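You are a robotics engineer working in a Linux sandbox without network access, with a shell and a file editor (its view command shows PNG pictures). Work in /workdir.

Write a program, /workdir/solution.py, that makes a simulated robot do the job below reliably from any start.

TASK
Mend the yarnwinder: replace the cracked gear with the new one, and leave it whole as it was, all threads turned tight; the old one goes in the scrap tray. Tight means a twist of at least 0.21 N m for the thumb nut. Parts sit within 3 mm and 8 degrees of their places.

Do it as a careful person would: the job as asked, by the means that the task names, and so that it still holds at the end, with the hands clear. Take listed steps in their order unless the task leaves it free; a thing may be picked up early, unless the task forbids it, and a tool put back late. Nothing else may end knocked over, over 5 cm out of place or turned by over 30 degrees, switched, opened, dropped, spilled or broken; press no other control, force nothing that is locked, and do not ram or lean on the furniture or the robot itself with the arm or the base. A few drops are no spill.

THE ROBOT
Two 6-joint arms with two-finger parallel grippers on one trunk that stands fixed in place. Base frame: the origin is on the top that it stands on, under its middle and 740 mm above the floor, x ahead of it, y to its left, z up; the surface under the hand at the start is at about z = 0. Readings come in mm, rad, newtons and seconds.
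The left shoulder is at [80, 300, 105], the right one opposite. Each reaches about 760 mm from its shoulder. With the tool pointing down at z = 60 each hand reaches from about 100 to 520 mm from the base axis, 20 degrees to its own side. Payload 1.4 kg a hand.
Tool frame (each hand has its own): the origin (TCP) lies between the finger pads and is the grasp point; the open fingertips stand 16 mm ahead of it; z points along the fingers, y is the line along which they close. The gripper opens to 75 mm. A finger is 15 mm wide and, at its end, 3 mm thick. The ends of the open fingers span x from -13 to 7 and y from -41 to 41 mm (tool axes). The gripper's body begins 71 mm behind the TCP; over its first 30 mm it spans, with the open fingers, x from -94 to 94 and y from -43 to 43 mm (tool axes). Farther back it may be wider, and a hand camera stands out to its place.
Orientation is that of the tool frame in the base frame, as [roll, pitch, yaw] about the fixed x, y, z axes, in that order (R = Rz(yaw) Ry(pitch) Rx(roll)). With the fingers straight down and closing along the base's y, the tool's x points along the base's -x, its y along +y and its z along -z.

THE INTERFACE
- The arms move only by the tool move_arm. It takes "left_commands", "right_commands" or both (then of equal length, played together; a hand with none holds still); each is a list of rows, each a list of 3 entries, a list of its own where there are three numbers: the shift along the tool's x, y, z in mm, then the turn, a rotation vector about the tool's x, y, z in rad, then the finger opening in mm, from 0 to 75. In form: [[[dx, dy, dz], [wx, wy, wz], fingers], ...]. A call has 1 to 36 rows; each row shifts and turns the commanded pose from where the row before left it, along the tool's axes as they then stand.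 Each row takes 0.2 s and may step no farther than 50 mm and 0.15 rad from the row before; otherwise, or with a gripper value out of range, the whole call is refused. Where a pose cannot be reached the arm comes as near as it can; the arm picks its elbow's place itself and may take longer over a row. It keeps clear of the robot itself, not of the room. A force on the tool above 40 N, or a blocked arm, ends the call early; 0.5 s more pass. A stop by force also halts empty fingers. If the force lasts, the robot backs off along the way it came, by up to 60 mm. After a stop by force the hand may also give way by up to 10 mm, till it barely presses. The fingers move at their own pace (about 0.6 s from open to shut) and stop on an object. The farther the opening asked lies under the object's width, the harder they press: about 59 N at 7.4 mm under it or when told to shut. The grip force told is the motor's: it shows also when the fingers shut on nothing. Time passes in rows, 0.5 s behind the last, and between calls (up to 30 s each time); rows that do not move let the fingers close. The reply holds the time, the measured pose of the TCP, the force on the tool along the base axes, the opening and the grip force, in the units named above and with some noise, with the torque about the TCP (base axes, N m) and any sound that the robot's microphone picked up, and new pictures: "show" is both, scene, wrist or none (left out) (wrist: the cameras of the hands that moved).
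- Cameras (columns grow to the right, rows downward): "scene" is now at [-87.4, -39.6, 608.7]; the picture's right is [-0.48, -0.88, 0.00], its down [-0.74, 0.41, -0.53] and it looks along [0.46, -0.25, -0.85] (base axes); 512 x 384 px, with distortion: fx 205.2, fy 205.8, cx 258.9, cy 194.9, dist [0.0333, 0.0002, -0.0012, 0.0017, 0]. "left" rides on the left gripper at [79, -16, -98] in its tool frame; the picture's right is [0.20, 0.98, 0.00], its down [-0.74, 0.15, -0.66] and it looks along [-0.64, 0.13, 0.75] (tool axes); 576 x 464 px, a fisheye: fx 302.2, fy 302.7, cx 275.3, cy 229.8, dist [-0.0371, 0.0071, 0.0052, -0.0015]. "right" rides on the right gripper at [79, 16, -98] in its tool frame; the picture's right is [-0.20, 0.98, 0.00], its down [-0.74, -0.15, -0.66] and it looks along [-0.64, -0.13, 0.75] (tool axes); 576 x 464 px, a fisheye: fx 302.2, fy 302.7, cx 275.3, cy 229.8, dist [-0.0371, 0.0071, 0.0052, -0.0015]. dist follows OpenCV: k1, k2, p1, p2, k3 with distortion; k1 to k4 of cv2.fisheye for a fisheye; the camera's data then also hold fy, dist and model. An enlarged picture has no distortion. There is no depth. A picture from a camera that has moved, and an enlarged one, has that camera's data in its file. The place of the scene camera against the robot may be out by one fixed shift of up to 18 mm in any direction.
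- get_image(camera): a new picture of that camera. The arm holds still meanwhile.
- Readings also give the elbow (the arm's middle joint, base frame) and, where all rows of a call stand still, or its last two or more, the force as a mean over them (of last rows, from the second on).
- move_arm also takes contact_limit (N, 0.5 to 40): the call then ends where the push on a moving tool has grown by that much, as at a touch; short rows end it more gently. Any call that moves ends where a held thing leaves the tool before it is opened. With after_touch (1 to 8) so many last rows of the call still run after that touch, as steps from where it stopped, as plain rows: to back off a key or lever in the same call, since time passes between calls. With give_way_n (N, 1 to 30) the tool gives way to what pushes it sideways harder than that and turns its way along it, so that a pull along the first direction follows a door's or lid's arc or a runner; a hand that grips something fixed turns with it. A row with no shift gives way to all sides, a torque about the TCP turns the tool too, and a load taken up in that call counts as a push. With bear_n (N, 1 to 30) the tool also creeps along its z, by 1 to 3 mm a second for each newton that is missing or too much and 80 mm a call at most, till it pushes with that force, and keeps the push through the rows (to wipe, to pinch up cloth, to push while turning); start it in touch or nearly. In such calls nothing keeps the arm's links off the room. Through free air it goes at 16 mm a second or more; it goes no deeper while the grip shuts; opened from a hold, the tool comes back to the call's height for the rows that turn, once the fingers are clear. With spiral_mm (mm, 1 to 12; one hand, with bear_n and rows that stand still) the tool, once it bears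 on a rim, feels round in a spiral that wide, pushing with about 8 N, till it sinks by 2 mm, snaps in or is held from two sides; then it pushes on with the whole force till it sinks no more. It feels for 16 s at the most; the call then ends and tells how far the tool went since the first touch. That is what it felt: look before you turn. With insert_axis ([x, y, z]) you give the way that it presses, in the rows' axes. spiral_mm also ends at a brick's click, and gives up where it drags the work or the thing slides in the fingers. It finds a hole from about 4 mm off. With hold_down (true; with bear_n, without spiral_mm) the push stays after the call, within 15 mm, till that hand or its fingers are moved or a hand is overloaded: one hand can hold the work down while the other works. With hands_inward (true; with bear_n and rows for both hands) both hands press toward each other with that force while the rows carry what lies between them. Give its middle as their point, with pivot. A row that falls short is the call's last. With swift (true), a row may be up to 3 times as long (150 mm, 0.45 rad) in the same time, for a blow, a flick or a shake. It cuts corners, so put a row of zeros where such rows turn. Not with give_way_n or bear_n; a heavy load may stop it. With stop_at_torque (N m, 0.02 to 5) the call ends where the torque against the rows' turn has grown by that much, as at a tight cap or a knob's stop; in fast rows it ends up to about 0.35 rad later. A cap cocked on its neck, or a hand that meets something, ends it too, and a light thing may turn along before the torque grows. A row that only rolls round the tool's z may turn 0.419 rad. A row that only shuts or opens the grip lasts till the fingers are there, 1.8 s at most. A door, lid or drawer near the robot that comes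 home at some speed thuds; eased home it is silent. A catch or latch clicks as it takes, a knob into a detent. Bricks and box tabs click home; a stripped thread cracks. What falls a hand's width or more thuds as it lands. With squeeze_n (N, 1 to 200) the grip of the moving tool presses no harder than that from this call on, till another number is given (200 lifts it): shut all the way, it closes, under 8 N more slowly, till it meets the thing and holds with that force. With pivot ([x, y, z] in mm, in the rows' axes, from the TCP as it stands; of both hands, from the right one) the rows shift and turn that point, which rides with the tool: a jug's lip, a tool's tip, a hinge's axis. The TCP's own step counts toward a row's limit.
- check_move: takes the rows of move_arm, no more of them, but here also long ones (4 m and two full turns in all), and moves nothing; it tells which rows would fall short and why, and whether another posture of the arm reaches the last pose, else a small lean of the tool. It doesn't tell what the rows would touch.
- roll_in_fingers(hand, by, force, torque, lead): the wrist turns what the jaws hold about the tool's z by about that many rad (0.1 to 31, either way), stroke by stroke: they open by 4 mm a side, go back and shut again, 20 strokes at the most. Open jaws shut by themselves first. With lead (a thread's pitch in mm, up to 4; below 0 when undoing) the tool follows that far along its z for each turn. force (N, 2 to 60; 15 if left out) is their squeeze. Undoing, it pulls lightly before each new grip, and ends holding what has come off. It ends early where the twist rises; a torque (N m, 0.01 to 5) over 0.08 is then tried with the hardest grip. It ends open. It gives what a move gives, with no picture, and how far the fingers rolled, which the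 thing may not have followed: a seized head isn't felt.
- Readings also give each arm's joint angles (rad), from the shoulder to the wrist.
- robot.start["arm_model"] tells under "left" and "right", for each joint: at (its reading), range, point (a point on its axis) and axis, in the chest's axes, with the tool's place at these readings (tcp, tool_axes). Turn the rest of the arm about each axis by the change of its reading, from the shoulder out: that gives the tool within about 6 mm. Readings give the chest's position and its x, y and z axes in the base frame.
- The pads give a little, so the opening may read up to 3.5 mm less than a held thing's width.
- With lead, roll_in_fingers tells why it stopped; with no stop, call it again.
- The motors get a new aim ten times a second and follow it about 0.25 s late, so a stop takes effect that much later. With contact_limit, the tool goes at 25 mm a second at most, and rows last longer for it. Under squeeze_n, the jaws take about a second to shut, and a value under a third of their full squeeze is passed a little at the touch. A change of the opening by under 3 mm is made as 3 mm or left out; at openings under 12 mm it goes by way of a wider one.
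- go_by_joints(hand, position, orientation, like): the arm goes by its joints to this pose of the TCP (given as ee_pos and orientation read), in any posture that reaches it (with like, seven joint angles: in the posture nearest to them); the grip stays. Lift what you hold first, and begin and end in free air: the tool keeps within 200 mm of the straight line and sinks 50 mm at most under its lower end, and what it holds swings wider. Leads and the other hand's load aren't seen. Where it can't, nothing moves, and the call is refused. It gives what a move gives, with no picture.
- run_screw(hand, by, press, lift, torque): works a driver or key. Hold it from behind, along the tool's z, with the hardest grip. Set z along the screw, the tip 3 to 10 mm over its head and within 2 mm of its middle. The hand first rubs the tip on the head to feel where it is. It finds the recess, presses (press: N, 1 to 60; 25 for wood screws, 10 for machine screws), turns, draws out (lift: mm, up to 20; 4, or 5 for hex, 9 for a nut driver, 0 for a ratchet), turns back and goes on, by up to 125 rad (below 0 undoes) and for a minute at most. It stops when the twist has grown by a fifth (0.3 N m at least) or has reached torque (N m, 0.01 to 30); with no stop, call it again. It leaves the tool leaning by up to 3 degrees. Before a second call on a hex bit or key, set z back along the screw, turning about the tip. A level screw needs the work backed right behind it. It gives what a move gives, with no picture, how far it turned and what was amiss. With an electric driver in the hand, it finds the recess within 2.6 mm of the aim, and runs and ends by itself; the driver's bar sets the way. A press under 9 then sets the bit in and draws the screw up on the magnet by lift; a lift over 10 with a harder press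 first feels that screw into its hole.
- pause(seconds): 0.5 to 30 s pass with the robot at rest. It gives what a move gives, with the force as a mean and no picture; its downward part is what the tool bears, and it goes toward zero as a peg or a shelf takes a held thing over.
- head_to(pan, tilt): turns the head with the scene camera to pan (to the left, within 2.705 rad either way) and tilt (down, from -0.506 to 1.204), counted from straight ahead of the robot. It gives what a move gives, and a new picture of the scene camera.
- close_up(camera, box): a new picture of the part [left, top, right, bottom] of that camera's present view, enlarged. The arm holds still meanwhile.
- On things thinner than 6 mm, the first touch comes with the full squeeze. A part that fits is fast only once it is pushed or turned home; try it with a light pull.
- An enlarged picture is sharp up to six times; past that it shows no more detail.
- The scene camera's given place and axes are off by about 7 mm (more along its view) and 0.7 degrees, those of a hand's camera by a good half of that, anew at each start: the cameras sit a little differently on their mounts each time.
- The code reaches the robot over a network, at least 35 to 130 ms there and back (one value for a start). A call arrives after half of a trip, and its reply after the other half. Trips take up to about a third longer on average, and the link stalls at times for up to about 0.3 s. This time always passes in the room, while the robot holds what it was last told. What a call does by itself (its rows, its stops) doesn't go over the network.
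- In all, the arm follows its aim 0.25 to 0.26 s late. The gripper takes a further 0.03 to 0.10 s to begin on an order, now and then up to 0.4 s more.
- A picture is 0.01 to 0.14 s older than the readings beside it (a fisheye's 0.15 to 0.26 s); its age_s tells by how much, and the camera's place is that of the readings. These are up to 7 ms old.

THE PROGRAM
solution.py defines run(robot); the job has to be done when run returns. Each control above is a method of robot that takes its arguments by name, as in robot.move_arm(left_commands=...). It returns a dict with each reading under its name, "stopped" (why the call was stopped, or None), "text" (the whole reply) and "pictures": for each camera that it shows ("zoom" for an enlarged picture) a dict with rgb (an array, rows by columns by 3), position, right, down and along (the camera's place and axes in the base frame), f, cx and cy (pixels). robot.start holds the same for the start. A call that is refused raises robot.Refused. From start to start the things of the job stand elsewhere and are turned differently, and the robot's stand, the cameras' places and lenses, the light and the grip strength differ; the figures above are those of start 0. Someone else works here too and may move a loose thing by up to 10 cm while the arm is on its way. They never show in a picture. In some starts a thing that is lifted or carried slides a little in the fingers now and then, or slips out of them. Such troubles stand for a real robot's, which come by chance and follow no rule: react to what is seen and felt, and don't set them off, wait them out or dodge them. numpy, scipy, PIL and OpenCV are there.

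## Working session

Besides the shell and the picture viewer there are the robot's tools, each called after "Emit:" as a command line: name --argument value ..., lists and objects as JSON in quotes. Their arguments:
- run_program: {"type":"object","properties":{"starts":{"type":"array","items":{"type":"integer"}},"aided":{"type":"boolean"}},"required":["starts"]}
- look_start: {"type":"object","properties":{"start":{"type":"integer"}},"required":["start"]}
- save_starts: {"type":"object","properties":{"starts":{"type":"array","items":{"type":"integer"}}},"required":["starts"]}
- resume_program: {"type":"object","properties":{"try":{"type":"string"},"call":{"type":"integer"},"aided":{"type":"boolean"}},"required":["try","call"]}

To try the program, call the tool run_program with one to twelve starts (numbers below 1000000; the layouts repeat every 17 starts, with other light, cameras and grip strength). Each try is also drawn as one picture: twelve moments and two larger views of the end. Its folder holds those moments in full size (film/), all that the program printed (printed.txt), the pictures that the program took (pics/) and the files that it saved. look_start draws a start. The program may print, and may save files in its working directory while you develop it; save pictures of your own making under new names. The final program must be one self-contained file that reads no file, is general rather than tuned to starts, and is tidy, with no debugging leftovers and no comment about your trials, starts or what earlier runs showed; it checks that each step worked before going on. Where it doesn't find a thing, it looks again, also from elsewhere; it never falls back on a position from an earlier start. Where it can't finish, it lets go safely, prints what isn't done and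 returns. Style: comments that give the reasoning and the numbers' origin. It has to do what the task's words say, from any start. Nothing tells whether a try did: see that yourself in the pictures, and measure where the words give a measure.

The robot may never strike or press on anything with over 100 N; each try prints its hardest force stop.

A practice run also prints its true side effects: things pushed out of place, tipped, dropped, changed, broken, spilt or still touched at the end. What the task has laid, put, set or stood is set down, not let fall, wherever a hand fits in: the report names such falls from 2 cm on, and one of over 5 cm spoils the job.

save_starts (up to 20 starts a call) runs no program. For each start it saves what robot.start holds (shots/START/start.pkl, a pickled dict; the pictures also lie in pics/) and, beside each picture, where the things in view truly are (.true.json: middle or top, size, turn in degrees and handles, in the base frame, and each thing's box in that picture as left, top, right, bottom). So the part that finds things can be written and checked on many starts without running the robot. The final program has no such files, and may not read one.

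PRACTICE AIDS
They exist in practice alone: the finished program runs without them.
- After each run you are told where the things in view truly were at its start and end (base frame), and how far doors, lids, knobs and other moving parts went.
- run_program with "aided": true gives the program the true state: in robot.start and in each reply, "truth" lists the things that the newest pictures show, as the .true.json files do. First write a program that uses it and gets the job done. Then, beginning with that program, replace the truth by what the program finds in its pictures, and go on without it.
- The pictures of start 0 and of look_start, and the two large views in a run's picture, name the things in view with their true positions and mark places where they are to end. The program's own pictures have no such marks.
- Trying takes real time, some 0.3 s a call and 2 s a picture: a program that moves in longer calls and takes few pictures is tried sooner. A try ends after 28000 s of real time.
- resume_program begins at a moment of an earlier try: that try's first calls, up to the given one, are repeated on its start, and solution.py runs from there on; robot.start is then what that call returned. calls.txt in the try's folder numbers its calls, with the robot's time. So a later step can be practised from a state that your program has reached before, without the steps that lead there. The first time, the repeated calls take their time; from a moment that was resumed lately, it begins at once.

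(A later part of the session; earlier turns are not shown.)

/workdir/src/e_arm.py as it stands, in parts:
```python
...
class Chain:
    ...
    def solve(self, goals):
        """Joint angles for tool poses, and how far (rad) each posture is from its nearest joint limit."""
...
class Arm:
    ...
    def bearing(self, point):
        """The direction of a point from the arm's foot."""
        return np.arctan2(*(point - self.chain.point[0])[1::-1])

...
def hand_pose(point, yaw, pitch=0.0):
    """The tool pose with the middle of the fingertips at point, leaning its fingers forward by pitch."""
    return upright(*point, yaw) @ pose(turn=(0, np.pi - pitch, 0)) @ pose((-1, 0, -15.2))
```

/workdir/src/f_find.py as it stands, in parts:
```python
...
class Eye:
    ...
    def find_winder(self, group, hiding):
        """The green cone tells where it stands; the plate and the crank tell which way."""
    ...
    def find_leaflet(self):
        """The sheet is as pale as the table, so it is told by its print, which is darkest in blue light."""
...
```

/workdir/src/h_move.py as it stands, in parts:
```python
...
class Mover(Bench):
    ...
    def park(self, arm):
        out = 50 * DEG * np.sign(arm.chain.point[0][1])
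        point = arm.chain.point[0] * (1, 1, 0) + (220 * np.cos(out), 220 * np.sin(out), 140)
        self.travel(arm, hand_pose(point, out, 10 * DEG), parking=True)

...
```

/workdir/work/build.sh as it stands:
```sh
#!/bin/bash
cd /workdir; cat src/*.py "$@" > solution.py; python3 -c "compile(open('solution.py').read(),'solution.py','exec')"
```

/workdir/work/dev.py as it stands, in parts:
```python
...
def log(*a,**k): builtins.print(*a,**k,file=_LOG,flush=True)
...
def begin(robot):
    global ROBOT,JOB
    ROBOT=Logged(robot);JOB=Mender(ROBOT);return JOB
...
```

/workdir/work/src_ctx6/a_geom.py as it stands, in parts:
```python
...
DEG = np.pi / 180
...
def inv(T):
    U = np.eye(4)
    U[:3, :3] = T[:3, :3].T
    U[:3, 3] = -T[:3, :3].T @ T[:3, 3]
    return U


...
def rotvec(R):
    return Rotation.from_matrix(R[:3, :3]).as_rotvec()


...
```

```bash
cd /workdir; awk '/===== 4/,0' runs/026_start24/log.txt | grep -v "fit[0-9]\|stroke " | cut -c1-260 | head -50
```

```text
===== 4 take_off left nut
   strokes right 23 168
   travel     #169 t203 r [207.7 -14.7 112.4] yaw 168 lean 12 r-c [-0.5 -0.2 -0.5 -0.  -0.2 -0.1] F [-2. -4. -2.] Mz -0.01 w 42.0
   straddle   #177 t216 r [199.7 -15.2  88.4] yaw 23 lean 12 r-c [-0.2 -0.1  0.3 -0.  -0.  -0.1] F [1. 1. 2.] Mz 0.03 w 42.0
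      #214 left nut at [203.5 -12.7  97.4] est-true [-0.9 -0.4 -0.1] yaw 11.4/146 tilt 0.2/1
   lift       #214 t330 r [208.7 -14.1 117.5] yaw 168 lean 12 r-c [ 0.3 -0.3 -0.8  0.3 -0.2 -0.8] F [-1. -2. -3.] Mz 0.0 w 28.6
   travel     #216 t346 r [ 76.5 154.5  62.6] yaw 6 lean 12 r-c [ 0.8 -0.5  1.  -0.   0.  -0.1] F [1. 1. 2.] Mz 0.03 w 28.6
      #219 left nut at [ 83.6 154.   39.9] est-true [-0.   0.6 -1.6] yaw -150.4/-16 tilt 1.0/1
      [220 move_arm] right hand out of reach, approached as far as the arm can: row 2 (row 2: the arm would meet the robot's body; short by 7.0 mm and 0.0 rad)
PRINT Setback: the right arm did not get there: out of reach.
   TROUBLE    #220 t348 r [ 77.6 154.2  60.2] yaw 6 lean 13 r-c [0. 0. 0. 0. 0. 0.] F [1. 2. 1.] Mz 0.04 w 28.6
== checkpoint t220 call 220 t 348.3
      #223 left nut at [ 82.9 155.5  81.8] est-true [-0.7  1.  -0.7] yaw -150.1/-16 tilt 0.4/0
   lift       #223 t351 r [ 76.8 155.2 102.3] yaw 6 lean 13 r-c [-0.   1.1 -1.   1.  -0.3 -0. ] F [-0. -9. -4.] Mz 0.04 w 28.6
   travel     #224 t354 r [ 73.5 154.8  59.5] yaw 6 lean 13 r-c [-0.1 -0.4 -0.5 -0.2  0.   0.1] F [1. 9. 1.] Mz 0.06 w 28.6
      #227 left nut at [ 79.1 154.6  38. ] est-true [-0.4  1.3 -1.5] yaw -150.7/-15 tilt 1.0/1
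      [228 move_arm] right hand out of reach, approached as far as the arm can: row 2 (row 2: the arm would meet the robot's body; short by 6.0 mm and 0.0 rad)
PRINT Setback: the right arm did not get there: out of reach.
   TROUBLE    #228 t357 r [ 72.9 154.9  59.1] yaw 6 lean 13 r-c [0. 0. 0. 0. 0. 0.] F [ 1.  2. -1.] Mz 0.05 w 28.6
== checkpoint t228 call 228 t 356.9
      [229 move_arm] right hand out of reach, approached as far as the arm can: row 7 (row 7: the arm would meet the other arm; short by 6.0 mm and 0.0 rad)
      #231 left nut at [ 79.4 158.3  72.7] est-true [-0.2  1.8 -0.8] yaw -150.6/-15 tilt 0.6/0
   lift       #231 t359 r [ 72.9 157.9  93.6] yaw 6 lean 13 r-c [0. 0. 0. 0. 0. 0.] F [-0. -9. -4.] Mz 0.03 w 28.6
   travel     #232 t362 r [ 73.8 151.7  57.1] yaw 6 lean 13 r-c [ 0.1 -1.5 -1.6 -0.5  0.1 -0.3] F [0. 9. 1.] Mz 0.01 w 28.6
      #235 left nut at [ 79.6 151.5  35.6] est-true [-0.1  1.2 -0.9] yaw -150.4/-15 tilt 1.4/1
      [236 move_arm] right hand out of reach, approached as far as the arm can: row 2 (row 2: the arm would meet the robot's body; short by 8.0 mm and 0.0 rad)
PRINT Setback: the right arm did not get there: out of reach.
   TROUBLE    #236 t364 r [ 72.7 151.5  55.6] yaw 7 lean 13 r-c [0. 0. 0. 0. 0. 0.] F [ 1. 10.  2.] Mz 0.02 w 28.6
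== checkpoint t236 call 236 t 364.2
      [237 move_arm] right hand out of reach, approached as far as the arm can: row 8 (row 8: the arm would meet the other arm; short by 4.0 mm and 0.0 rad)
      #239 left nut at [ 80.3 155.6  75. ] est-true [-0.4  2.2 -0.5] yaw -150.3/-15 tilt 0.1/0
   lift       #239 t366 r [ 73.5 155.4  96.1] yaw 6 lean 13 r-c [0. 0. 0. 0. 0. 0.] F [-0. -9. -3.] Mz -0.01 w 28.6
   travel     #240 t369 r [ 72.7 151.8  57.4] yaw 7 lean 13 r-c [-0.2 -1.5 -1.6 -0.5  0.  -0. ] F [ 1. 10.  1.] Mz 0.03 w 28.6
      #243 left nut at [ 79.5 150.7  35.9] est-true [-0.2  1.5 -1.6] yaw -150.6/-15 tilt 1.6/1
      [244 move_arm] right hand out of reach, approached as far as the arm can: row 2 (row 2: the arm would meet the robot's body; short by 8.0 mm and 0.0 rad)
PRINT Setback: the right arm did not get there: out of reach.
   TROUBLE    #244 t372 r [ 72.9 150.8  56. ] yaw 7 lean 13 r-c [0. 0. 0. 0. 0. 0.] F [ 0.  4. -1.] Mz 0.02 w 28.6
== checkpoint t244 call 244 t 371.8
      [245 move_arm] right hand out of reach, approached as far as the arm can: row 8 (row 8: the arm would meet the other arm; short by 3.0 mm and 0.0 rad)
      #247 left nut at [ 79.6 153.4  74.7] est-true [-0.   1.  -0.8] yaw -150.2/-15 tilt 0.3/0
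   lift       #247 t374 r [ 72.7 153.2  95.8] yaw 7 lean 13 r-c [0. 0. 0. 0. 0. 0.] F [ -2. -10.  -4.] Mz 0.02 w 28.6
   travel     #248 t377 r [ 73.6 152.9  58. ] yaw 7 lean 13 r-c [ 0.2 -1.2 -1.5 -0.6  0.  -0. ] F [ 0. 10.  1.] Mz -0.03 w 28.6
      #251 left nut at [ 80.  152.5  36.5] est-true [ 0.3  1.2 -2. ] yaw -150.3/-15 tilt 1.6/1
      [252 move_arm] right hand out of reach, approached as far as the arm can: row 1 (row 1: the arm would meet the robot's body; short by 3.0 mm and 0.0 rad)
PRINT Setback: the right arm did not get there: out of reach.
   TROUBLE    #252 t379 r [ 73.2 153.   57.7] yaw 7 lean 13 r-c [0. 0. 0. 0. 0. 0.] F [0. 9. 0.] Mz 0.03 w 28.6
== checkpoint t252 call 252 t 379.4
      [253 move_arm] right hand out of reach, approached as far as the arm can: row 8 (row 8: the arm would meet the other arm; short by 4.0 mm and 0.0 rad)
      #255 left nut at [ 79.8 156.   73.1] est-true [ 0.1  1.5 -0.4] yaw -150.1/-15 tilt 0.2/0
   lift       #255 t382 r [ 72.8 155.7  94.3] yaw 7 lean 13 r-c [0. 0. 0. 0. 0. 0.] F [  1. -10.  -4.] Mz 0.02 w 28.6
```

```bash
cd /workdir; awk '/===== 8/,0' runs/026_start34/log.txt | cut -c1-220 | head -90
```

```text
===== 8 scrap cracked gear
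   travel     #274 t514 r [267.7 -65.3 150.3] yaw 50 lean 11 r-c [ 1.   0.4  1.2  0.3 -0.2  0.1] F [-3. -3. -2.] Mz 0.11 w 74.9
      fit130 BASE q0.95 len293 [-0.3  0.2  0.3  0.   0.1  0.2]
      fit131 OLD_GEAR q0.54 len94 [ 0.2  0.2  0.1  0.  -0.  -0.2]
      #275 cracked gear NOT at [266.4 -64.9  20. ] est-true [0. 0. 0.] yaw 0.0/0 tilt 0.0/0
      fit132 BASE q0.92 len310 [-0.5  0.1  0.2  0.1  0.   0.2]
      fit133 OLD_GEAR q0.68 len219 [ 0.1  0.2  0.1  0.1  0.  -0.4]
      #278 cracked gear at [266.5 -64.7  20.1] est-true [0.1 0.2 0.1] yaw -0.4/0 tilt 0.1/0
   reach_for  #279 t519 r [265.8 -65.9  66.1] yaw 50 lean 10 r-c [ 0.2  0.   0.8 -0.1  0.   0. ] F [-0. -0.  2.] Mz 0.08 w 38.9
   close_on   #280 t521 r [265.5 -66.8  63.7] yaw 50 lean 10 r-c [-0.2 -0.8 -1.6 -0.1  0.1  0. ] F [1. 1. 1.] Mz 0.04 w 23.1
      fit134 BASE q0.92 len311 [ 0.   0.4  0.4  0.1  0.  -0. ]
      fit135 OLD_GEAR q0.84 len244 [-0.2  0.1  0.5 -0.1  0.3 -0.2]
      #283 cracked gear at [267.6 -64.2 103. ] est-true [ 0.1 -0.3 -1. ] yaw -0.3/0 tilt 0.2/0
   lift       #283 t526 r [265.8 -66.2 147. ] yaw 50 lean 10 r-c [ 0.1  0.2 -3.   0.1 -0.4 -0.2] F [-2. -2. -3.] Mz -0.01 w 23.1
      [284 move_arm] stopped in row 7 (right hand): the held thing left the tool; the commanded pose is now the measured one
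PRINT Setback: the cracked gear slipped out of the fingers.
   TROUBLE    #284 t530 r [ 240.1 -210.7  152.7] yaw 14 lean 10 r-c [0. 0. 0. 0. 0. 0.] F [2. 0. 0.] Mz 0.05 w 6.6
   LOST cracked gear at [ 243. -210.  109.]
== checkpoint t284 call 284 t 529.5
   travel     #286 t534 r [ 185.1 -230.1  159.5] yaw 26 lean 10 r-c [ 0.6 -0.2  0.5 -0.1 -0.2 -0.2] F [1. 0. 2.] Mz -0.02 w 75.0
      fit136 BASE q0.83 len316 [-1.   0.9  0.5  0.   0.1  0.4]
      fit137 OLD_GEAR q0.30 len86 [-2.2 -0.8 -2.7 -4.4 -4.2 -5.6]
      fit138 OLD_GEAR q0.07 len27 [ 6.1 -2.4  1.2  2.1  0.7  5. ]
      fit139 OLD_GEAR q0.09 len34 [11.7 -1.2 -0.9 -3.5 10.3 -0. ]
      fit140 OLD_GEAR q0.13 len49 [ 6.5 11.9  4.9  3.  -2.4 -5.7]
      fit141 OLD_GEAR q0.12 len48 [11.2  7.5  0.6 -6.5 -6.2  5. ]
   travel     #293 t539 r [ 186.5 -235.7  157.9] yaw 32 lean 10 r-c [ 0.3 -0.1 -0.1 -0.   0.  -0.1] F [1. 2. 2.] Mz -0.04 w 75.0
      fit142 BASE q0.83 len302 [-0.1 -0.8  0.1 -0.   0.  -0.4]
      fit143 OLD_GEAR q0.28 len78 [-1.1  0.5 -2.7 -8.3 -0.8 -0.4]
      fit144 OLD_GEAR q0.12 len47 [-8.3  3.9 -1.2 -6.5  3.6 -7. ]
      fit145 OLD_GEAR q0.11 len45 [ 0.4 11.3 -1.4  4.2  5.3 -4.5]
      fit146 OLD_GEAR q0.13 len46 [-0.1  1.8  1.9 -1.6 -9.7 -2.8]
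      fit147 OLD_GEAR q0.13 len40 [-2.4  5.   2.   2.6 -2.  -3.7]
   travel     #300 t547 r [ 162.8 -171.7  145.4] yaw -18 lean 19 r-c [-1.1  0.7 -0.   0.2  0.2  0.5] F [-0. -1. -1.] Mz 0.04 w 75.0
      fit148 BASE q0.80 len303 [-0.   0.2  0.3  0.  -0.3  0.1]
      fit149 OLD_GEAR q0.11 len34 [-9.   6.2  0.5 -9.6 -2.5  8.8]
      fit150 OLD_GEAR q0.11 len43 [ 5.5  0.4  1.7 -7.   0.2 -2.4]
      fit151 OLD_GEAR q0.10 len38 [-0.  -6.7 -2.1 -7.2  3.3 -5.4]
      fit152 OLD_GEAR q0.13 len47 [-1.9 11.7  2.3  3.8 -1.8  3.2]
      fit153 OLD_GEAR q0.15 len48 [10.4 -4.6  0.6 -5.5 -8.1  7.3]
      #307 spot cracked gear by scene: False [ 242.8 -209.7    0. ] est-true [40.9 25.2  4. ] yaw -35.9/117 tilt 0.0/137
      fit154 BASE q0.79 len294 [-0.4  0.2 -0.1 -0.1 -0.  -0. ]
      fit155 OLD_GEAR q0.12 len28 [ -3.3 -12.4   5.2   0.4  -0.6   1. ]
      fit156 OLD_GEAR q0.15 len38 [ 4.6 18.3 -2.7 -0.6 -0.3 13. ]
      #310 spot cracked gear by right: False [ 242.8 -209.7    0. ] est-true [40.9 25.2  4. ] yaw -35.9/117 tilt 0.0/137
      fit157 BASE q0.00 len0 [0. 0. 0. 0. 0. 0.]
      #311 spot cracked gear by left: False [ 242.8 -209.7    0. ] est-true [40.9 25.2  4. ] yaw -35.9/117 tilt 0.0/137
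   travel     #312 t557 r [ 198.2 -468.5  155.6] yaw -51 lean 10 r-c [-0.8 -0.5  0.2 -0.1  0.1 -0.3] F [-1.  2. -2.] Mz -0.05 w 75.0
      fit158 OLD_GEAR q0.13 len33 [17.7 11.3  0.1 -0.  -0.4 -1.1]
      fit159 OLD_GEAR q0.29 len54 [-20.7  22.6  -0.2   1.3   0.2   4.1]
      #315 spot cracked gear by scene: False [ 242.8 -209.7    0. ] est-true [40.9 25.2  4. ] yaw -35.9/117 tilt 0.0/137
      fit160 BASE q0.00 len0 [0. 0. 0. 0. 0. 0.]
      #316 spot cracked gear by right: False [ 242.8 -209.7    0. ] est-true [40.9 25.2  4. ] yaw -35.9/117 tilt 0.0/137
      fit161 BASE q0.84 len764 [-8.  -0.2  1.6 -0.2 -0.5 -0. ]
      fit162 OLD_GEAR q0.16 len36 [25.9 10.9  0.2  1.7 -0.6 -4.5]
      fit163 OLD_GEAR q0.23 len47 [-23.8  24.4  -0.1   0.8   1.   10. ]
      #321 spot cracked gear by scene: False [ 242.8 -209.7    0. ] est-true [40.9 25.2  4. ] yaw -35.9/117 tilt 0.0/137
      fit164 BASE q0.81 len739 [-7.1 -0.1  1.8 -0.5 -0.   0. ]
      #324 spot cracked gear by scene: False [ 242.8 -209.7    0. ] est-true [40.9 25.2  4. ] yaw -35.9/117 tilt 0.0/137
      fit165 BASE q0.84 len753 [-6.9 -0.2  2.  -0.4 -0.1  0.1]
      #327 spot cracked gear by scene: False [ 242.8 -209.7    0. ] est-true [40.9 25.2  4. ] yaw -35.9/117 tilt 0.0/137
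      fit166 BASE q0.80 len691 [  8.3 -18.7   4.7   0.4  -1.   -0.3]
      fit167 OLD_GEAR q0.17 len49 [10.5 -4.6 -0.   0.7 -0.7  0.1]
      fit168 OLD_GEAR q0.19 len42 [-26.4  16.6  -0.3   0.    0.1  -0.5]
      #332 spot cracked gear by scene: False [ 242.8 -209.7    0. ] est-true [40.9 25.2  4. ] yaw -35.9/117 tilt 0.0/137
      fit169 BASE q0.85 len791 [-16.4  -4.7   3.4  -0.5   0.3   0. ]
      #335 spot cracked gear by scene: False [ 242.8 -209.7    0. ] est-true [40.9 25.2  4. ] yaw -35.9/117 tilt 0.0/137
      fit170 BASE q0.84 len743 [ 7.1 -4.6 -5.8 -0.  -0.3 -0. ]
      fit171 OLD_GEAR q0.17 len40 [ 15.6  18.5   0.1   0.   -0.4 -11.5]
      fit172 OLD_GEAR q0.27 len55 [-28.5  19.6  -0.2   0.9   1.    9.2]
      fit173 OLD_GEAR q0.20 len46 [ 18.   11.1   0.4  -1.   -0.  -13.2]
      #341 spot cracked gear by scene: False [ 242.8 -209.7    0. ] est-true [40.9 25.2  4. ] yaw -35.9/117 tilt 0.0/137
   travel     #342 t579 r [ 114.8 -123.   138. ] yaw 19 lean 9 r-c [-1.5 -0.9 -0.1 -0.   0.2  0.4] F [-0. -2. -2.] Mz 0.06 w 75.0
      fit174 BASE q0.79 len239 [-0.8  0.3  0.8  0.1 -0.   0.1]
      fit175 OLD_GEAR q0.20 len33 [-5.  19.3  2.5 -3.2 -0.1 -4.4]
      fit176 OLD_GEAR q0.22 len40 [15.5 34.4 -1.9 -0.4 -0.7  2.6]
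      #345 spot cracked gear by right: False [ 242.8 -209.7    0. ] est-true [40.9 25.2  4. ] yaw -35.9/117 tilt 0.0/137
   travel     #346 t586 r [ 197.4 -465.   154.3] yaw -50 lean 10 r-c [-1.2  0.9 -0.3 -0.  -0.1  0.2] F [-1.  2. -2.] Mz 0.04 w 75.0
   travel     #347 t593 l [ 195.1 -160.   145.8] yaw -99 lean 30 r-c [ 0.5 -0.2  1.2 -0.2 -0.1  0.2] F [-2.  7. -3.] Mz 0.07 w 75.0
      fit177 BASE q0.69 len132 [ 0.9 -1.8  3.4 -0.2 -0.1  0.2]
      fit178 OLD_GEAR q0.21 len37 [-15.9  11.  -10.1  -0.3  -0.8   8.7]
      fit179 OLD_GEAR q0.13 len31 [-26.4   9.5  -2.9   3.1  -1.4  -0.8]
      fit180 OLD_GEAR q0.20 len38 [11.7  6.8 -0.7 -0.3 -0.7  1.4]
      #351 spot cracked gear by left: False [ 242.8 -209.7    0. ] est-true [40.9 25.2  4. ] yaw -35.9/117 tilt 0.0/137
   travel     #352 t601 l [203.9 466.3 157.6] yaw 49 lean 10 r-c [ 1.5 -0.4  1.  -0.   0.1 -0.5] F [-2. -2. -2.] Mz -0.06 w 75.0
   travel     #353 t606 r [ 343.7 -144.5  128.1] yaw 28 lean 20 r-c [ 1.1 -0.9  1.1  0.1  0.1  0.1] F [-3. -2. -2.] Mz 0.06 w 75.0
      fit181 BASE q0.90 len222 [0.2 0.8 0.2 0.  0.1 0.1]
      #354 spot cracked gear by right: False [ 242.8 -209.7    0. ] est-true [40.9 25.2  4. ] yaw -35.9/117 tilt 0.0/137
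   travel     #355 t610 r [ 338.3 -315.5  126.3] yaw -5 lean 20 r-c [ 0.9 -0.4  0.3 -0.  -0.1 -0.2] F [ 3. -0.  1.] Mz -0.01 w 75.0
      fit182 BASE q0.99 len90 [-0.2 -0.2  0.1  0.   0.  -0.1]
```

View /workdir/runs/026_start34/film.png

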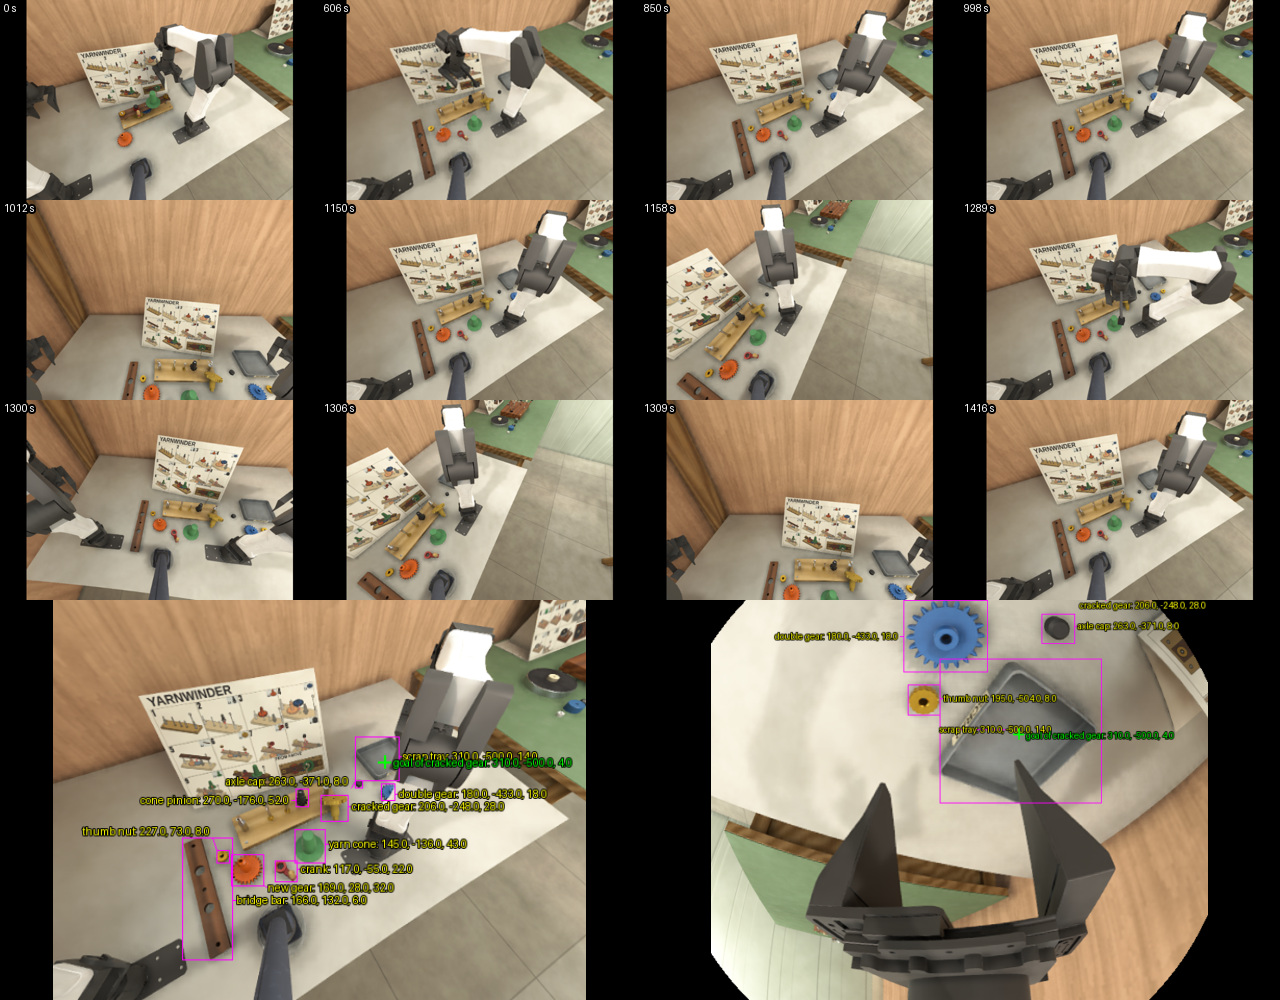

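```bash
cd /workdir; cat src/f_find.py src/f_plan.py src/d_parts.py
```

```text
# ---------------------------------------------------------------- finding things whose place is not known

# The part of the table that the arms can work on.
TABLE = np.array([(x, y, 0) for x in range(-30, 700, 7) for y in range(-700, 701, 7)], float)
# The leaflet's print in squares of 15 mm: "#" is inked, "." is bare.
PRINT = [
    ".############ ..............",
    ".              .............",
    ". ..... .... # ....## ....# ",
    "..# ........................",
    ".#####   .#......#.. ####...",
    ".. ########  .. ## . #####. ",
    "..... . #####..############ ",
    ". ....  .. ##  . # ##     # ",
    ". .... #.... # ....## ....# ",
    ". ##.... .................. ",
    ". #### .###  ... #.....  ...",
    ".##### .#####..###... ## ...",
    "... ## ... ## .#####  #### .",
    "  .... ......    ######     ",
    "......#..## .#..............",
    "....#....##### ...#########.",
    ". ### ..########..#########.",
    ". ####.... ##### .#########.",
    "... ## ..... ###..         .",
    "............................",]


def standing(points, yaws=(0.0,)):
    """Upright poses at all these points, in all these directions."""
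    poses = np.repeat([upright(yaw=yaw) for yaw in yaws], len(points), 0)
    poses[:, :3, 3] = np.tile(points, (len(yaws), 1))
    return poses


def thinned(points, spacing):
    return points[((points - TABLE[0]) % spacing == 0).all(1)]


def peaks(poses, score, count, apart=25.0):
    """The best few poses that are not all alike."""
    chosen = []
    for k in np.argsort(-score)[:400]:
        if len(chosen) < count and all(Arm.length(poses[k], poses[j]) > apart for j in chosen):
            chosen.append(k)
    return chosen


def from_above(group, x, y):
    """The topmost points of a group of (shape, pose) over these places, and their materials."""
    rays = unit(np.c_[x.ravel(), y.ravel(), np.full(x.size, -1e5)])
    depth, material, _ = cast([(shape, raised(T, -1e5)) for shape, T in group], rays)
    return np.c_[x.ravel(), y.ravel(), np.maximum(0, 1e5 + rays[:, 2] * depth)], material


def lowered(poses, points, group):
    """Lowers poses till one of the points that go with them meets the table or a group of (shape, pose)."""
    P = points @ poses[:, :3, :3].transpose(0, 2, 1) + poses[:, None, :3, 3]
    low, high = P.min((0, 1))[:2], P.max((0, 1))[:2]
    x, y = np.mgrid[low[0]:high[0] + 4:4, low[1]:high[1] + 4:4]
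    ground = from_above(group, x, y)[0][:, 2].reshape(x.shape)
    i, j = np.moveaxis(((P[..., :2] - low) / 4).round().astype(int), -1, 0)
    poses[:, 2, 3] += (ground[i, j] - P[..., 2]).max(1)
    return poses


def top_view(group):
    """Points on a group of (shape, pose) as seen from above, their materials, and a ring round it on the table."""
    corners = np.vstack([carry(T, shape.corners) for shape, T in group])
    low, high = corners.min(0), corners.max(0)
    step = np.sqrt(np.prod((high - low)[:2] + 24) / 220)
    x, y = np.meshgrid(*(np.arange(a - 12, b + 12 + step, step) for a, b in zip(low[:2], high[:2])))
    points, material = from_above(group, x, y)
    hit = material > 0
    beside = np.linalg.norm(points[:, None, :2] - points[hit, :2], axis=2).min(1)
    return points[hit], material[hit], points[(beside > 6) & (beside < 8 + 1.5 * step)]


class Eye:
    """What a camera shows now. camera is its true pose; known lists (shape, pose) of what may hide things."""

    def __init__(self, robot, name, picture, camera, known):
        self.robot, self.name, self.picture, self.camera = robot, name, picture, camera
        self.known, self.maps = self.in_view(known), {}
        pixels = np.moveaxis(np.mgrid[2:picture.size[0]:4, 2:picture.size[1]:4], 0, -1)
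        rays = picture.rays(pixels.reshape(-1, 2))
        self.depth = cast(self.known, rays)[0].reshape(pixels.shape[:2])
        # Colours are taken against the bare table's.
        down = rays @ camera[:3, :3].T
        ground = camera[:3, 3] - down * camera[2, 3] / np.minimum(down[:, 2:], -1e-3)
        bare = ((ground > TABLE.min(0) - UP) & (ground < TABLE.max(0) + UP)).all(1) & np.isinf(self.depth).ravel()
        self.tone = np.log(picture.rgb + DARK) @ HUE_AXES.T
        tones = self.tone[pixels[..., 1], pixels[..., 0]].reshape(-1, 3)[bare & picture.shows(rays) | ~bare.any()]
        self.tone -= np.median(tones[tones[:, 2] >= np.percentile(tones[:, 2], 30)], axis=0)

    def in_view(self, group):
        return [(shape, inv(self.camera) @ T) for shape, T in group]

    def likeness(self, material):
        """For each pixel, from 0 to 1. The cameras show colours 0.65 to 1.15 times as deep as COLOURS."""
        if material not in self.maps:
            *hue, brightness = TONES[material] - TONES[0]
            depth = np.clip(self.tone[..., :2] @ hue / max(np.dot(hue, hue), 1e-6), 0.65, 1.15)
            off = np.linalg.norm(self.tone[..., :2] - depth[..., None] * hue, axis=2)
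            # Grain blurs the hue of dark things, and shading that of deep colours.
            off /= 0.022 * np.exp(-brightness / 0.6) + 0.09 * np.hypot(*hue)
            self.maps[material] = np.exp(-0.5 * off ** 2 - 0.5 * ((self.tone[..., 2] - brightness) / 0.16) ** 2)
        return self.maps[material]

    def sample(self, image, poses, points):
        """For each pose: an image's values at points that go with the pose; hidden ones count nothing."""
        values = []
        for T in np.array_split(inv(self.camera) @ poses, 1 + len(poses) // 4000):
            P = points @ T[:, :3, :3].transpose(0, 2, 1) + T[:, None, :3, 3]
            px = np.clip(self.picture.project(P), -1, 1e4).round().astype(int)
            u, v = np.moveaxis(np.clip(px, 0, self.picture.size - 1), -1, 0)
            seen = (px[..., 0] == u) & (px[..., 1] == v) & (P[..., 2] > 0)
            values.append(image[v, u] * (seen & (self.depth[u // 4, v // 4] > np.linalg.norm(P, axis=2) - 15)))
        return np.concatenate(values)

    def colour_match(self, group, poses):
        """For each pose of the group: how far its colours show there, and not round it."""
        points, material, ring = top_view(group)
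        kinds, counts = np.unique(material, return_counts=True)
        maps = [self.likeness(kind) for kind in kinds]
        inside = [self.sample(image, poses, points[material == kind]).mean(1) for kind, image in zip(kinds, maps)]
        # The thing hides its ring at table height on the far side, and at its own height on the near side.
        outside = np.minimum(*(self.sample(maps[counts.argmax()], poses, ring + z * UP) for z in (0, np.median(points[:, 2]))))
        return np.sqrt(counts) @ inside / np.sqrt(counts).sum() - 0.6 * outside.mean(1)

    def shows_in_place(self, thing):
        """Whether some of the thing's place is in view, and shows its colours."""
        group, poses = [(thing.shape, np.eye(4))], thing.pose[None]
        share = self.sample(np.ones(self.tone.shape[:2]), poses, top_view(group)[0]).mean()
        return share > 0.15 and self.colour_match(group, poses)[0] > 0.3 * share

    def fit(self, group, T, doubt, hiding=()):
        """Fits the group near pose T. Gives the share of its outline that was found, and its pose."""
        group, hiding = ([(shape, T @ U) for shape, U in things] for things in (group, hiding))
        corners = np.vstack([carry(U, shape.corners) for shape, U in self.in_view(group)])
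        pictures = [self.picture, snap(self.robot, self.name, self.picture.box_round(corners, 15, 45, 180))]
        fit = Fit(pictures, self.in_view(group), self.known + self.in_view(hiding), inv(self.camera) @ T, doubt)
        fit.search().refine()
        # The thing has to lie in the picture, with more than half of its outline in plain view.
        bare = Fit(pictures[:1], fit.group, [], fit.about, doubt)
        shown, whole = (sum(line.weight.sum() for line, _ in f.outlines(self.picture, 200)) for f in (fit, bare))
        plain = fit.length > 15 and shown > 0.55 * whole and self.picture.shows(corners).mean() > 0.85
        return fit.quality * plain, T @ pose(fit.step[:3], fit.step[3:])

    def find_winder(self, group, hiding):
        """The green cone tells where it stands; the plate and the crank tell which way."""
        cone = next(T for shape, T in group if shape is CONE)
        poses = standing(TABLE + cone[2, 3] * UP)
        places = poses[peaks(poses, self.colour_match([(CONE, np.eye(4))], poses), 3, 60)]
        poses = standing(places[:, :3, 3], np.arange(0, 360, 4) * DEG) @ inv(cone)
        for T in poses[peaks(poses, self.colour_match(group, poses), 3, 60)]:
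            quality, T = self.fit(group, T, spread(14, (1, 1, 4)), hiding)
            if quality > 0.65:
                return T

    def find_leaflet(self):
        """The sheet is as pale as the table, so it is told by its print, which is darkest in blue light."""
        blue = cv2.GaussianBlur(np.log(self.picture.rgb[..., 2] + DARK), (0, 0), 0.7)
        ink = cv2.GaussianBlur(np.minimum(1, 2 * cv2.morphologyEx(blue, cv2.MORPH_BLACKHAT, np.ones((15, 15)))), (0, 0), 1.2)
        marks = np.array([list(row) for row in PRINT])
        dark, bare = (carry(LEAN, [(0, 202.5 - 15 * j, 292.5 - 15 * i) for i, j in np.argwhere(marks == m)]) for m in "#.")

        def best(poses, thinning, count):
            score = self.sample(ink, poses, dark[::thinning]).mean(1) - self.sample(ink, poses, bare[::2 * thinning - 1]).mean(1)
            return [(score[k], poses[k]) for k in peaks(poses, score, count)]

        coarse = standing(thinned(TABLE[TABLE[:, 0] > 150], 14), np.arange(-60, 61, 6) * DEG)
        fine = standing([(x, y, 0) for x in range(-18, 19, 3) for y in range(-18, 19, 3)], np.arange(-8, 9) * DEG)
        score, T = max((best(T @ fine, 1, 1)[0] for _, T in best(coarse, 3, 4)), key=lambda pair: pair[0])
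        return T @ LEAN if score > 0.33 else None

    def find(self, shape, guesses, hiding, flat):
        """The pose of a thing, or None. Each guess gives ways to lie that look alike, and upright poses to try them in.
        What is not known to lie flat on the table may be some 8 degrees from the nearest guess."""
        # A hand's camera is less sure of where the table lies than the head's.
        doubt = spread((8, 8, 1), (0.7, 0.7, 6)) if self.name == "scene" else spread((8, 8, 4), (1.5, 1.5, 6))
        found = []
        for rests, poses in guesses:
            score = self.colour_match([(shape, rests[0])], poses)
            found += [(score[k], poses[k], rest) for k in peaks(poses, score, 3 if flat else 1, 40) if score[k] > 0.25
                      for rest in rests]
        least, best = shape.plain + 0.05, None
        for score, T, rest in sorted(found, key=lambda f: -f[0])[:6]:
            if least < (0.88 if flat else 0.97):
                quality, T = self.fit([(shape, rest)], T, doubt if flat else spread((6, 6, 3), 6),
                                      [(other, inv(T) @ U) for other, U in hiding])
                # Most things land on their foot, so any other way to lie has to fit better.
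                quality -= 0.04 * (tilt_of(T @ rest) > 8 * DEG)
                if quality > least and (tilt_of(T) < 6 * DEG and abs(T[2, 3]) < 12 if flat else tilt_of(T) < 20 * DEG):
                    least, best = quality, (level(T) if flat else T) @ rest
        return best


# ---------------------------------------------------------------- keeping clear

AMPLE = 30.0  # more room than this makes no difference
YAWS = np.arange(-180, 180, 10) * DEG


class Trouble(Exception):
    """A step went wrong; the text says how."""


class Blocked(Trouble):
    """No way was found, and nothing has moved."""


class Thing:
    def __init__(self, name, shape, T):
        self.name, self.shape, self.pose = name, shape, T
        self.lost, self.doubt = False, None  # doubt: the covariance that the last look left


def clearance(poses, points, things, ample=AMPLE):
    """For each tool pose: the least distance from points that ride with the tool to the things."""
    P = points @ poses[:, :3, :3].transpose(0, 2, 1) + poses[:, None, :3, 3]
    room = np.full(len(poses), ample)
    x, y, z = np.moveaxis(P, -1, 0)
    for thing in things:
        corners = carry(thing.pose, thing.shape.corners)
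        low, high = corners.min(0) - ample, corners.max(0) + ample
        near = np.nonzero((z < high[2]) & (x > low[0]) & (x < high[0]) & (y > low[1]) & (y < high[1]))
        np.minimum.at(room, near[0], thing.shape.distance(carry(inv(thing.pose), P[near])))
    return room


def lowest(poses, points):
    return (poses[:, 2, :3] @ points.T).min(1) + poses[:, 2, 3]


def route(arm, goal, things, points, count):
    """Corner poses of a clear way to the goal: the shortest of a lazily checked road map, with a fine for
    tight places. A held part only turns about the vertical on the way. None if `count` poses give no way."""
    start, steady, rng = arm.tool, bool(arm.held), np.random.default_rng(count)
    ends = np.array([start, goal])
    errors = [gap(start, arm.read), gap(goal, arm.reading_for(goal))]

    def judge(poses):
        """Room to the things and the table, and the joints' room (rad)."""
        apart = np.linalg.norm(poses[:, None, :3, 3] - ends[:, :3, 3], axis=2) + 1e-6
        joints = arm.chain.solve(nudged_all(poses, -(apart[:, ::-1] / apart.sum(1, keepdims=True)) @ errors))[1]
        return np.minimum(clearance(poses, points, things), lowest(poses, points)), joints

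    climb = goal[2, 3] - start[2, 3]
    nodes = [raised(T, max(0, up) + height) for T, up in zip(ends, (climb, -climb)) for height in (1, 10, 25, 50, 90)]
    nodes += [raised(T, 20) for T in ends] + [T @ inv(arm.hold) for T in (arm.held.trail if steady else ())]
    foot = arm.chain.point[0]
    polar = np.array([(arm.bearing(p), np.hypot(*(p - foot)[:2])) for p in ends[:, :3, 3]])
    turn = np.diff(wrap(hand_yaw(ends) - polar[:, 0]) + polar[:, 0])[0]
    for k in range(count):
        # The other poses are strewn ever wider: about the arc that the arm would swing along, and about ways
        # that do the shifts and the turn one after another.
        T, width = ends[k % 2], k / count
        if k % 4 < 2:
            bearing, reach = polar[0] + (rng.random() ** 2 * (1 - 2 * (k % 2)) % 1) * (polar[1] - polar[0])
            p = carry(upright(*foot, bearing), (reach, 0, 0)) + rng.normal(0, 15 + 90 * width, 3)
            swing = wrap(arm.bearing(p) - arm.bearing(T[:3, 3])) + rng.normal(0, 0.5 * width)
        else:
            shares = np.clip(rng.uniform(-0.7, 1.7, 4), 0, 1)
            p = start[:3, 3] + shares[:3] * (goal - start)[:3, 3] + rng.normal(0, 40 + 90 * width, 3) * (rng.random(3) < 0.5)
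            swing = (shares[3] - k % 2) * turn
        p[2] = rng.uniform(ends[:, 2, 3].max() if k % 8 > 3 else ends[:, 2, 3].min(), max(230 - 70 * steady, ends[:, 2, 3].max() + 20))
        lean = pose(turn=(0, 0 if steady else -rng.uniform(0, 30) * DEG, 0))
        nodes.append(upright(*p, swing) @ pose(-T[:3, 3]) @ T @ lean)
    room, joints = judge(np.array(nodes))
    nodes = np.concatenate([ends, np.array(nodes)[(room > 10) & (joints > 0.05)]])
    room, joints = judge(ends)
    least_room, least_joints = min(6, room.min() - 1.5), min(0.02, joints.min() - 0.01)

    flat = np.c_[nodes[:, :3, 3], 70 * nodes[:, :3, :3].reshape(-1, 9)]
    length = np.linalg.norm(flat[:, None] - flat, axis=2)
    cost, checked = 1.4 * length + 60, np.zeros(length.shape, bool)
    for left in range(count + 30, -1, -1):
        # In the last round, only ways that are known to be clear are left.
        total, before = dijkstra(np.where(checked | (left > 0), cost, np.inf), indices=1, return_predecessors=True)
        if np.isinf(total[0]):
            return None
        path = [0]
        while path[-1] != 1:
            path.append(before[path[-1]])
        fresh = [(a, b) for a, b in zip(path, path[1:]) if not checked[a, b]]
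        if not fresh:
            return list(nodes[path[1:]])
        for a, b in fresh:
            shares = np.linspace(0, 1, int(length[a, b] / 8) + 2)
            room, joints = judge(nudged_all(nodes[a], np.outer(shares, gap(nodes[b], nodes[a]))))
            fine = 12 * (np.maximum(0, 1 - room / 22) ** 2).mean()
            clear = room.min() > least_room and joints.min() > least_joints
            cost[a, b] = cost[b, a] = length[a, b] * (1 + fine) + 60 if clear else np.inf
            checked[a, b] = checked[b, a] = True


# ---------------------------------------------------------------- the winder and the hand

def finger(side):
    """One finger in the tool frame, shut; sections (z, near x, far x, inner y, near and far outer y)."""
    sections = [(15.2, 6.6, -5, 0, 2.7, 2), (-10.3, 6.3, -27.4, 0.5, 7.4, 4), (-54.4, 6.6, -48, 4, 25.5, 10)]
    a, b, c = ([(near, side * inner, z), (far, side * inner, z), (near, side * thick, z), (far, side * thin, z)]
               for z, near, far, inner, thick, thin in sections)
    return Shape([(np.array(a + b), "finger", 1), (np.array(b + c), "finger", 0.5)], spacing=1.0)


FINGERS = {1: finger(1), -1: finger(-1)}
PALM = Shape([(block(-70, 14, -45, 45, -90, -48), "finger", 0)])
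# The body as the task gives it, the slab that carries the fingers, the camera, and the wrist on its roll axis.
BODY = np.vstack([skin(block(-94, 94, -43, 43, -101, -71), 14), skin(block(-85, 10, -43, 43, -71, -55), 10),
                  skin(block(60, 105, -40, 40, -135, -90), 20), skin(turned([(45, -100), (45, -230)], -44, 0, 12), 25)])


def hand_skin(opening):
    return np.vstack([BODY] + [FINGERS[s].skin + (0, s * opening / 2, 0) for s in (1, -1)])


def wheel(material, count, root, z, phase=0.0):
    """A gear wheel of module 3, 10 mm thick from z up. Its teeth are pointed at both ends."""
    full, end = [(-0.5, 2.2), (3.4, 1.9), (6.2, 0.75)], [(-0.5, 1.2), (3.4, 0.8), (6.1, 0.15)]
    sections = [(root + r, w, z + h) for outline, heights in ((full, (1.4, 8.6)), (end, (0, 10)))
                for r, w in outline for h in heights]
    return [(piece, material, 1) for piece in [turned([(root, z), (root, z + 10)], sides=48)] + teeth(count, sections, phase)]


def shaft(material, radius, z):
    """A round hub from z up, and on it the hexagon of 16 mm that drives the crank or the cone."""
    return [(turned([(radius, z), (radius, 48.7), (radius - 1.2, 50)]), material, 1),
            (turned([(9.24, 50), (9.24, 62), (7.5, 64)], sides=6, phase=30 * DEG), material, 0.5)]


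def big_gear(material):
    return Shape(wheel(material, 24, 32.3, 0) + shaft(material, 12, 10),
                 bulk=[turned([(38.5, 0), (38.5, 10)]), turned([(12, 10), (12, 50)]), turned([(9.3, 50), (9.3, 64)])])


# Each part stands on its foot at z = 0. In the winder's frame the bar runs along y and the crank points along -x.
STUD_Y, GEAR_Y, PINION_Y = 125.0, 52.0, -45.4
PLATE = block(-52, 52, -150, 150, -0.4, 18, 1.75)
PINS = ([turned([(9, 18), (9, 56)], 0, y) for y in (STUD_Y, -STUD_Y)]
        + [turned([(3.9, foot), (3.9, top - 1.6), (2.9, top)], 0, y, 16)
           for y, foot, top in ((STUD_Y, 56, 86), (-STUD_Y, 56, 86), (GEAR_Y, 18, 94), (0, 18, 67.3))])
YARN_GUIDE = [turned([(1.5, 18), (1.5, 105)], 45, -86.7, 8),
              carry(pose((45, -86.7, 116), (0, 90 * DEG, 0)), turned([(11, -1.5), (11, 1.5)], sides=12))]
BASE = Shape([(PLATE, "beech", 1)]
             + [(turned([(3.8, 18), (3.8, 18.6), (2.3, 19.8)], x, y, 16), "steel", 1) for x in (38, -38) for y in (135, -135)]
             + [(turned([(9.1, 18), (9.1, 18.5)], 0, y), "brass", 0) for y in (GEAR_Y, 0)]
             + [(piece, "steel", 0.3) for piece in PINS] + [(piece, "steel", 0) for piece in YARN_GUIDE],
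             bulk=[PLATE] + PINS + YARN_GUIDE)
BAR = Shape([(block(-21, 21, -143, 143, 0, 11, 0.4), "walnut", 1)],
            [(0, y, r) for y, r in ((STUD_Y, 4.7), (GEAR_Y, 12.8), (0, 4.7), (PINION_Y, 11), (-STUD_Y, 4.7))])
FLUTE = [(r - bevel, w, z) for r, w in ((14.8, 0.4), (13.5, 2.7)) for bevel, z in ((0.6, 5), (0, 5.6), (0, 14.4), (0.6, 15))]
NUT = Shape([(piece, "brass", 1) for piece in teeth(16, FLUTE)]
            + [(turned([(13.5, 5), (13.5, 15)]), "brass", 0), (turned([(9, 0), (9, 5)]), "brass", 0.5)],
            bulk=[turned([(9, 0), (9, 5)]), turned([(14.8, 5), (14.8, 15)])], spacing=1.2)
CONE = Shape([(turned([(40, 0), (40, 3.4)], sides=48), "green", 1), (turned([(20.5, 3.4), (14.5, 82.3), (12.5, 84.3)]), "green", 1)])
CAP = Shape([(turned([(10.9, 0), (10.9, 11.8), (8.4, 14.6)]), "black", 1)], spacing=1.2)
CRANK = Shape([(turned([(15, 0), (15, 14)]), "red", 1), (block(-47.6, 0, -7.6, 7.6, 0, 7, 0.6), "red", 1),
               (turned([(7.9, 7), (7.9, 37.5), (5, 42.4)], -40.3, 0, 24), "knob", 1)])
OLD_GEAR, NEW_GEAR = big_gear("ochre"), big_gear("orange")
DOUBLE = Shape(wheel("blue", 20, 26.2, 12) + [(turned([(9.8, 22), (9.8, 35)]), "blue", 1), (turned([(15, 0), (15, 12)]), "blue", 0)],
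               bulk=[turned([(17.4, 0), (17.4, 12)]), turned([(32.4, 12), (32.4, 22)]), turned([(9.8, 22), (9.8, 35)])])
PINION = Shape(wheel("black", 10, 11, 12, 18 * DEG) + shaft("black", 10.1, 0),
               bulk=[turned([(17.3, 12), (17.3, 22)]), turned([(10.1, 0), (10.1, 64)])])
TRAY_FLOOR = 4.0
# The tray is as grey as its own shadow, so its far edges often do not show.
POSTS = [turned([(6.5, 0), (7, 26), (5.5, 28)], x, y, 16) for x, y in ((-58, -68), (58, -68), (58, 68), (-58, 68))]
TRAY = Shape([(np.vstack([POSTS[k - 1], POSTS[k]]), "slate", 1) for k in range(4)]
             + [(block(-58, 58, -68, 68, 0, TRAY_FLOOR), "slate", 0)],
             bulk=[block(-65, 65, -75, 75, 0, TRAY_FLOOR)] + [block(x - 2, x + 2, -75, 75, 0, 28) for x in (-63, 63)]
             + [block(-65, 65, y - 2, y + 2, 0, 28) for y in (-73, 73)], plain=0.48)
LEAFLET = Shape([(block(0, 3, -210, 210, 0, 298), "table", 1)])
LEAN = pose(turn=(0, 27.5 * DEG, 0))
STAND = Shape([(turned([(55, 0), (55, 600)], 10, 0, 12), "finger", 0)]
              + [(block(28, 100, y - 103, y + 103, 0, 8), "finger", 0) for y in (300, -300)]
              + [(turned([(55, 0), (55, 170)], 65, y, 12), "finger", 0) for y in (300, -300)])
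```

```bash
cd /workdir; for f in runs/019_*/log.txt runs/023_*/log.txt runs/026_*/log.txt; do grep -H -A2 "out of reach, appro" $f | grep -v "fit[0-9]\|PRINT\|^--" | cut -c1-230 | head -4; done | grep -v start24
```

```text
runs/019_start11/log.txt:      [107 move_arm] right hand out of reach, approached as far as the arm can: row 6 (row 6: joint 4 at its end (1 is at the shoulder); short by 11.0 mm and 0.0 rad)
runs/019_start11/log.txt-   travel     #110 t168 r [153.2 136.2  63.1] yaw 48 lean 10 r-c [ 0.6 -1.2 -1.4 -0.5 -0.2 -0.4] F [2. 8. 1.] Mz -0.02 w 74.6
runs/019_start15/log.txt:      [547 move_arm] right hand out of reach, approached as far as the arm can: row 1 (row 1: the arm can't take that pose from this posture; short by 0.0 mm and 0.052 rad)
runs/019_start8/log.txt:      [374 move_arm] right hand out of reach, approached as far as the arm can: row 9 (row 9: joint 4 at its end (1 is at the shoulder); short by 6.0 mm and 0.0 rad)
runs/026_start45/log.txt:      [312 move_arm] right hand out of reach, approached as far as the arm can: row 17 (row 17: joint 4 at its end (1 is at the shoulder); short by 12.0 mm and 0.105 rad)
runs/026_start45/log.txt-   TROUBLE    #312 t593 r [ 193.7 -198.7  137.5] yaw 144 lean 9 r-c [0. 0. 0. 0. 0. 0.] F [1. 2. 1.] Mz -0.04 w 19.0
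runs/026_start45/log.txt:      [313 move_arm] right hand out of reach, approached as far as the arm can: row 2 (row 2: joint 4 at its end (1 is at the shoulder); short by 6.0 mm and 0.0 rad)
runs/026_start49/log.txt:      [428 move_arm] right hand out of reach, approached as far as the arm can: row 1 (row 1: the arm can't take that pose from this posture; short by 0.0 mm and 0.052 rad)
```

```bash
cd /workdir; cat > work/ex10.py <<'E'
@guarded
def run(robot):
    job=begin(robot);job.find_winder();job.find_leaflet()
    for arm in job.arms[::-1]: job.park(arm)
    arm=job.arms[0];out=[]
    via=hand_pose((230,-40,130),50*DEG,20*DEG)
    rng=np.random.default_rng(0)
    for k in range(700):
        p=np.array([rng.uniform(50,200),rng.uniform(-120,300),rng.choice([3,40,80,120])])
        yaw=arm.bearing(p)+rng.uniform(-115,115)*DEG;lean=rng.choice([0,10,20,30])*DEG
        T=hand_pose(p,yaw,lean)
        q,room=arm.chain.solve(T)
        if room[0]<0.04: continue
        rows=[];c=arm.command
        for G in (via,T):
            s=inv(c)@G;rows.append([s[:3,3].tolist(),rotvec(s).tolist(),40.0]);c=G
        try: r=robot.check_move(right_commands=rows)
        except robot.Refused as e: log('refused',e);continue
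        if len(out)<6: log(r['text'][:600])
        out.append((T,q[0],r['text']))
    pickle.dump((out,job.arms[1].q,job.arms[1].read),open('map.pkl','wb'))
E
work/build.sh work/dev.py work/ex10.py
```

```text
(no output)
```

Emit:
run_program --starts '[24]' --aided true

```text
start 24: the program ran to its end; ended at 52 s after 464 calls; force stops 0; side effects: none; picture: runs/027_start24/film.png
truly, at the start (base frame, mm): new gear middle [165.0, 120.0, 32.0], turned -33.0 degrees; double gear middle [220.0, -130.0, 38.0], turned -90.0 degrees; bridge bar middle [220.0, -130.0, 62.0], turned -90.0 degrees; crank middle [203.0, -78.0, 91.0], turned -90.0 degrees; yarn cone middle [220.0, -175.0, 112.0], turned -90.0 degrees; thumb nut middle [220.0, -5.0, 74.0], turned -90.0 degrees; thumb nut middle [220.0, -255.0, 74.0], turned -90.0 degrees; axle cap middle [220.0, -78.0, 93.0], turned -90.0 degrees; cracked gear middle [220.0, -78.0, 52.0], turned -90.0 degrees; scrap top [260.0, -500.0, 4.0], turned -90.0 degrees; scrap tray middle [260.0, -500.0, 14.0], turned -90.0 degrees; leaflet middle [451.0, -28.0, 133.0], turned -101.0 degrees
truly, at the end (base frame, mm): new gear middle [165.0, 120.0, 32.0], turned -33.0 degrees; double gear middle [220.0, -130.0, 38.0], turned -90.0 degrees; bridge bar middle [220.0, -130.0, 62.0], turned -90.0 degrees; crank middle [203.0, -78.0, 91.0], turned -90.0 degrees; yarn cone middle [220.0, -175.0, 112.0], turned -90.0 degrees; thumb nut middle [220.0, -5.0, 74.0], turned -90.0 degrees; thumb nut middle [220.0, -255.0, 74.0], turned -90.0 degrees; axle cap middle [220.0, -78.0, 93.0], turned -90.0 degrees; cracked gear middle [220.0, -78.0, 52.0], turned -90.0 degrees; scrap top [260.0, -500.0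, 4.0], turned -90.0 degrees; scrap tray middle [260.0, -500.0, 14.0], turned -90.0 degrees
```

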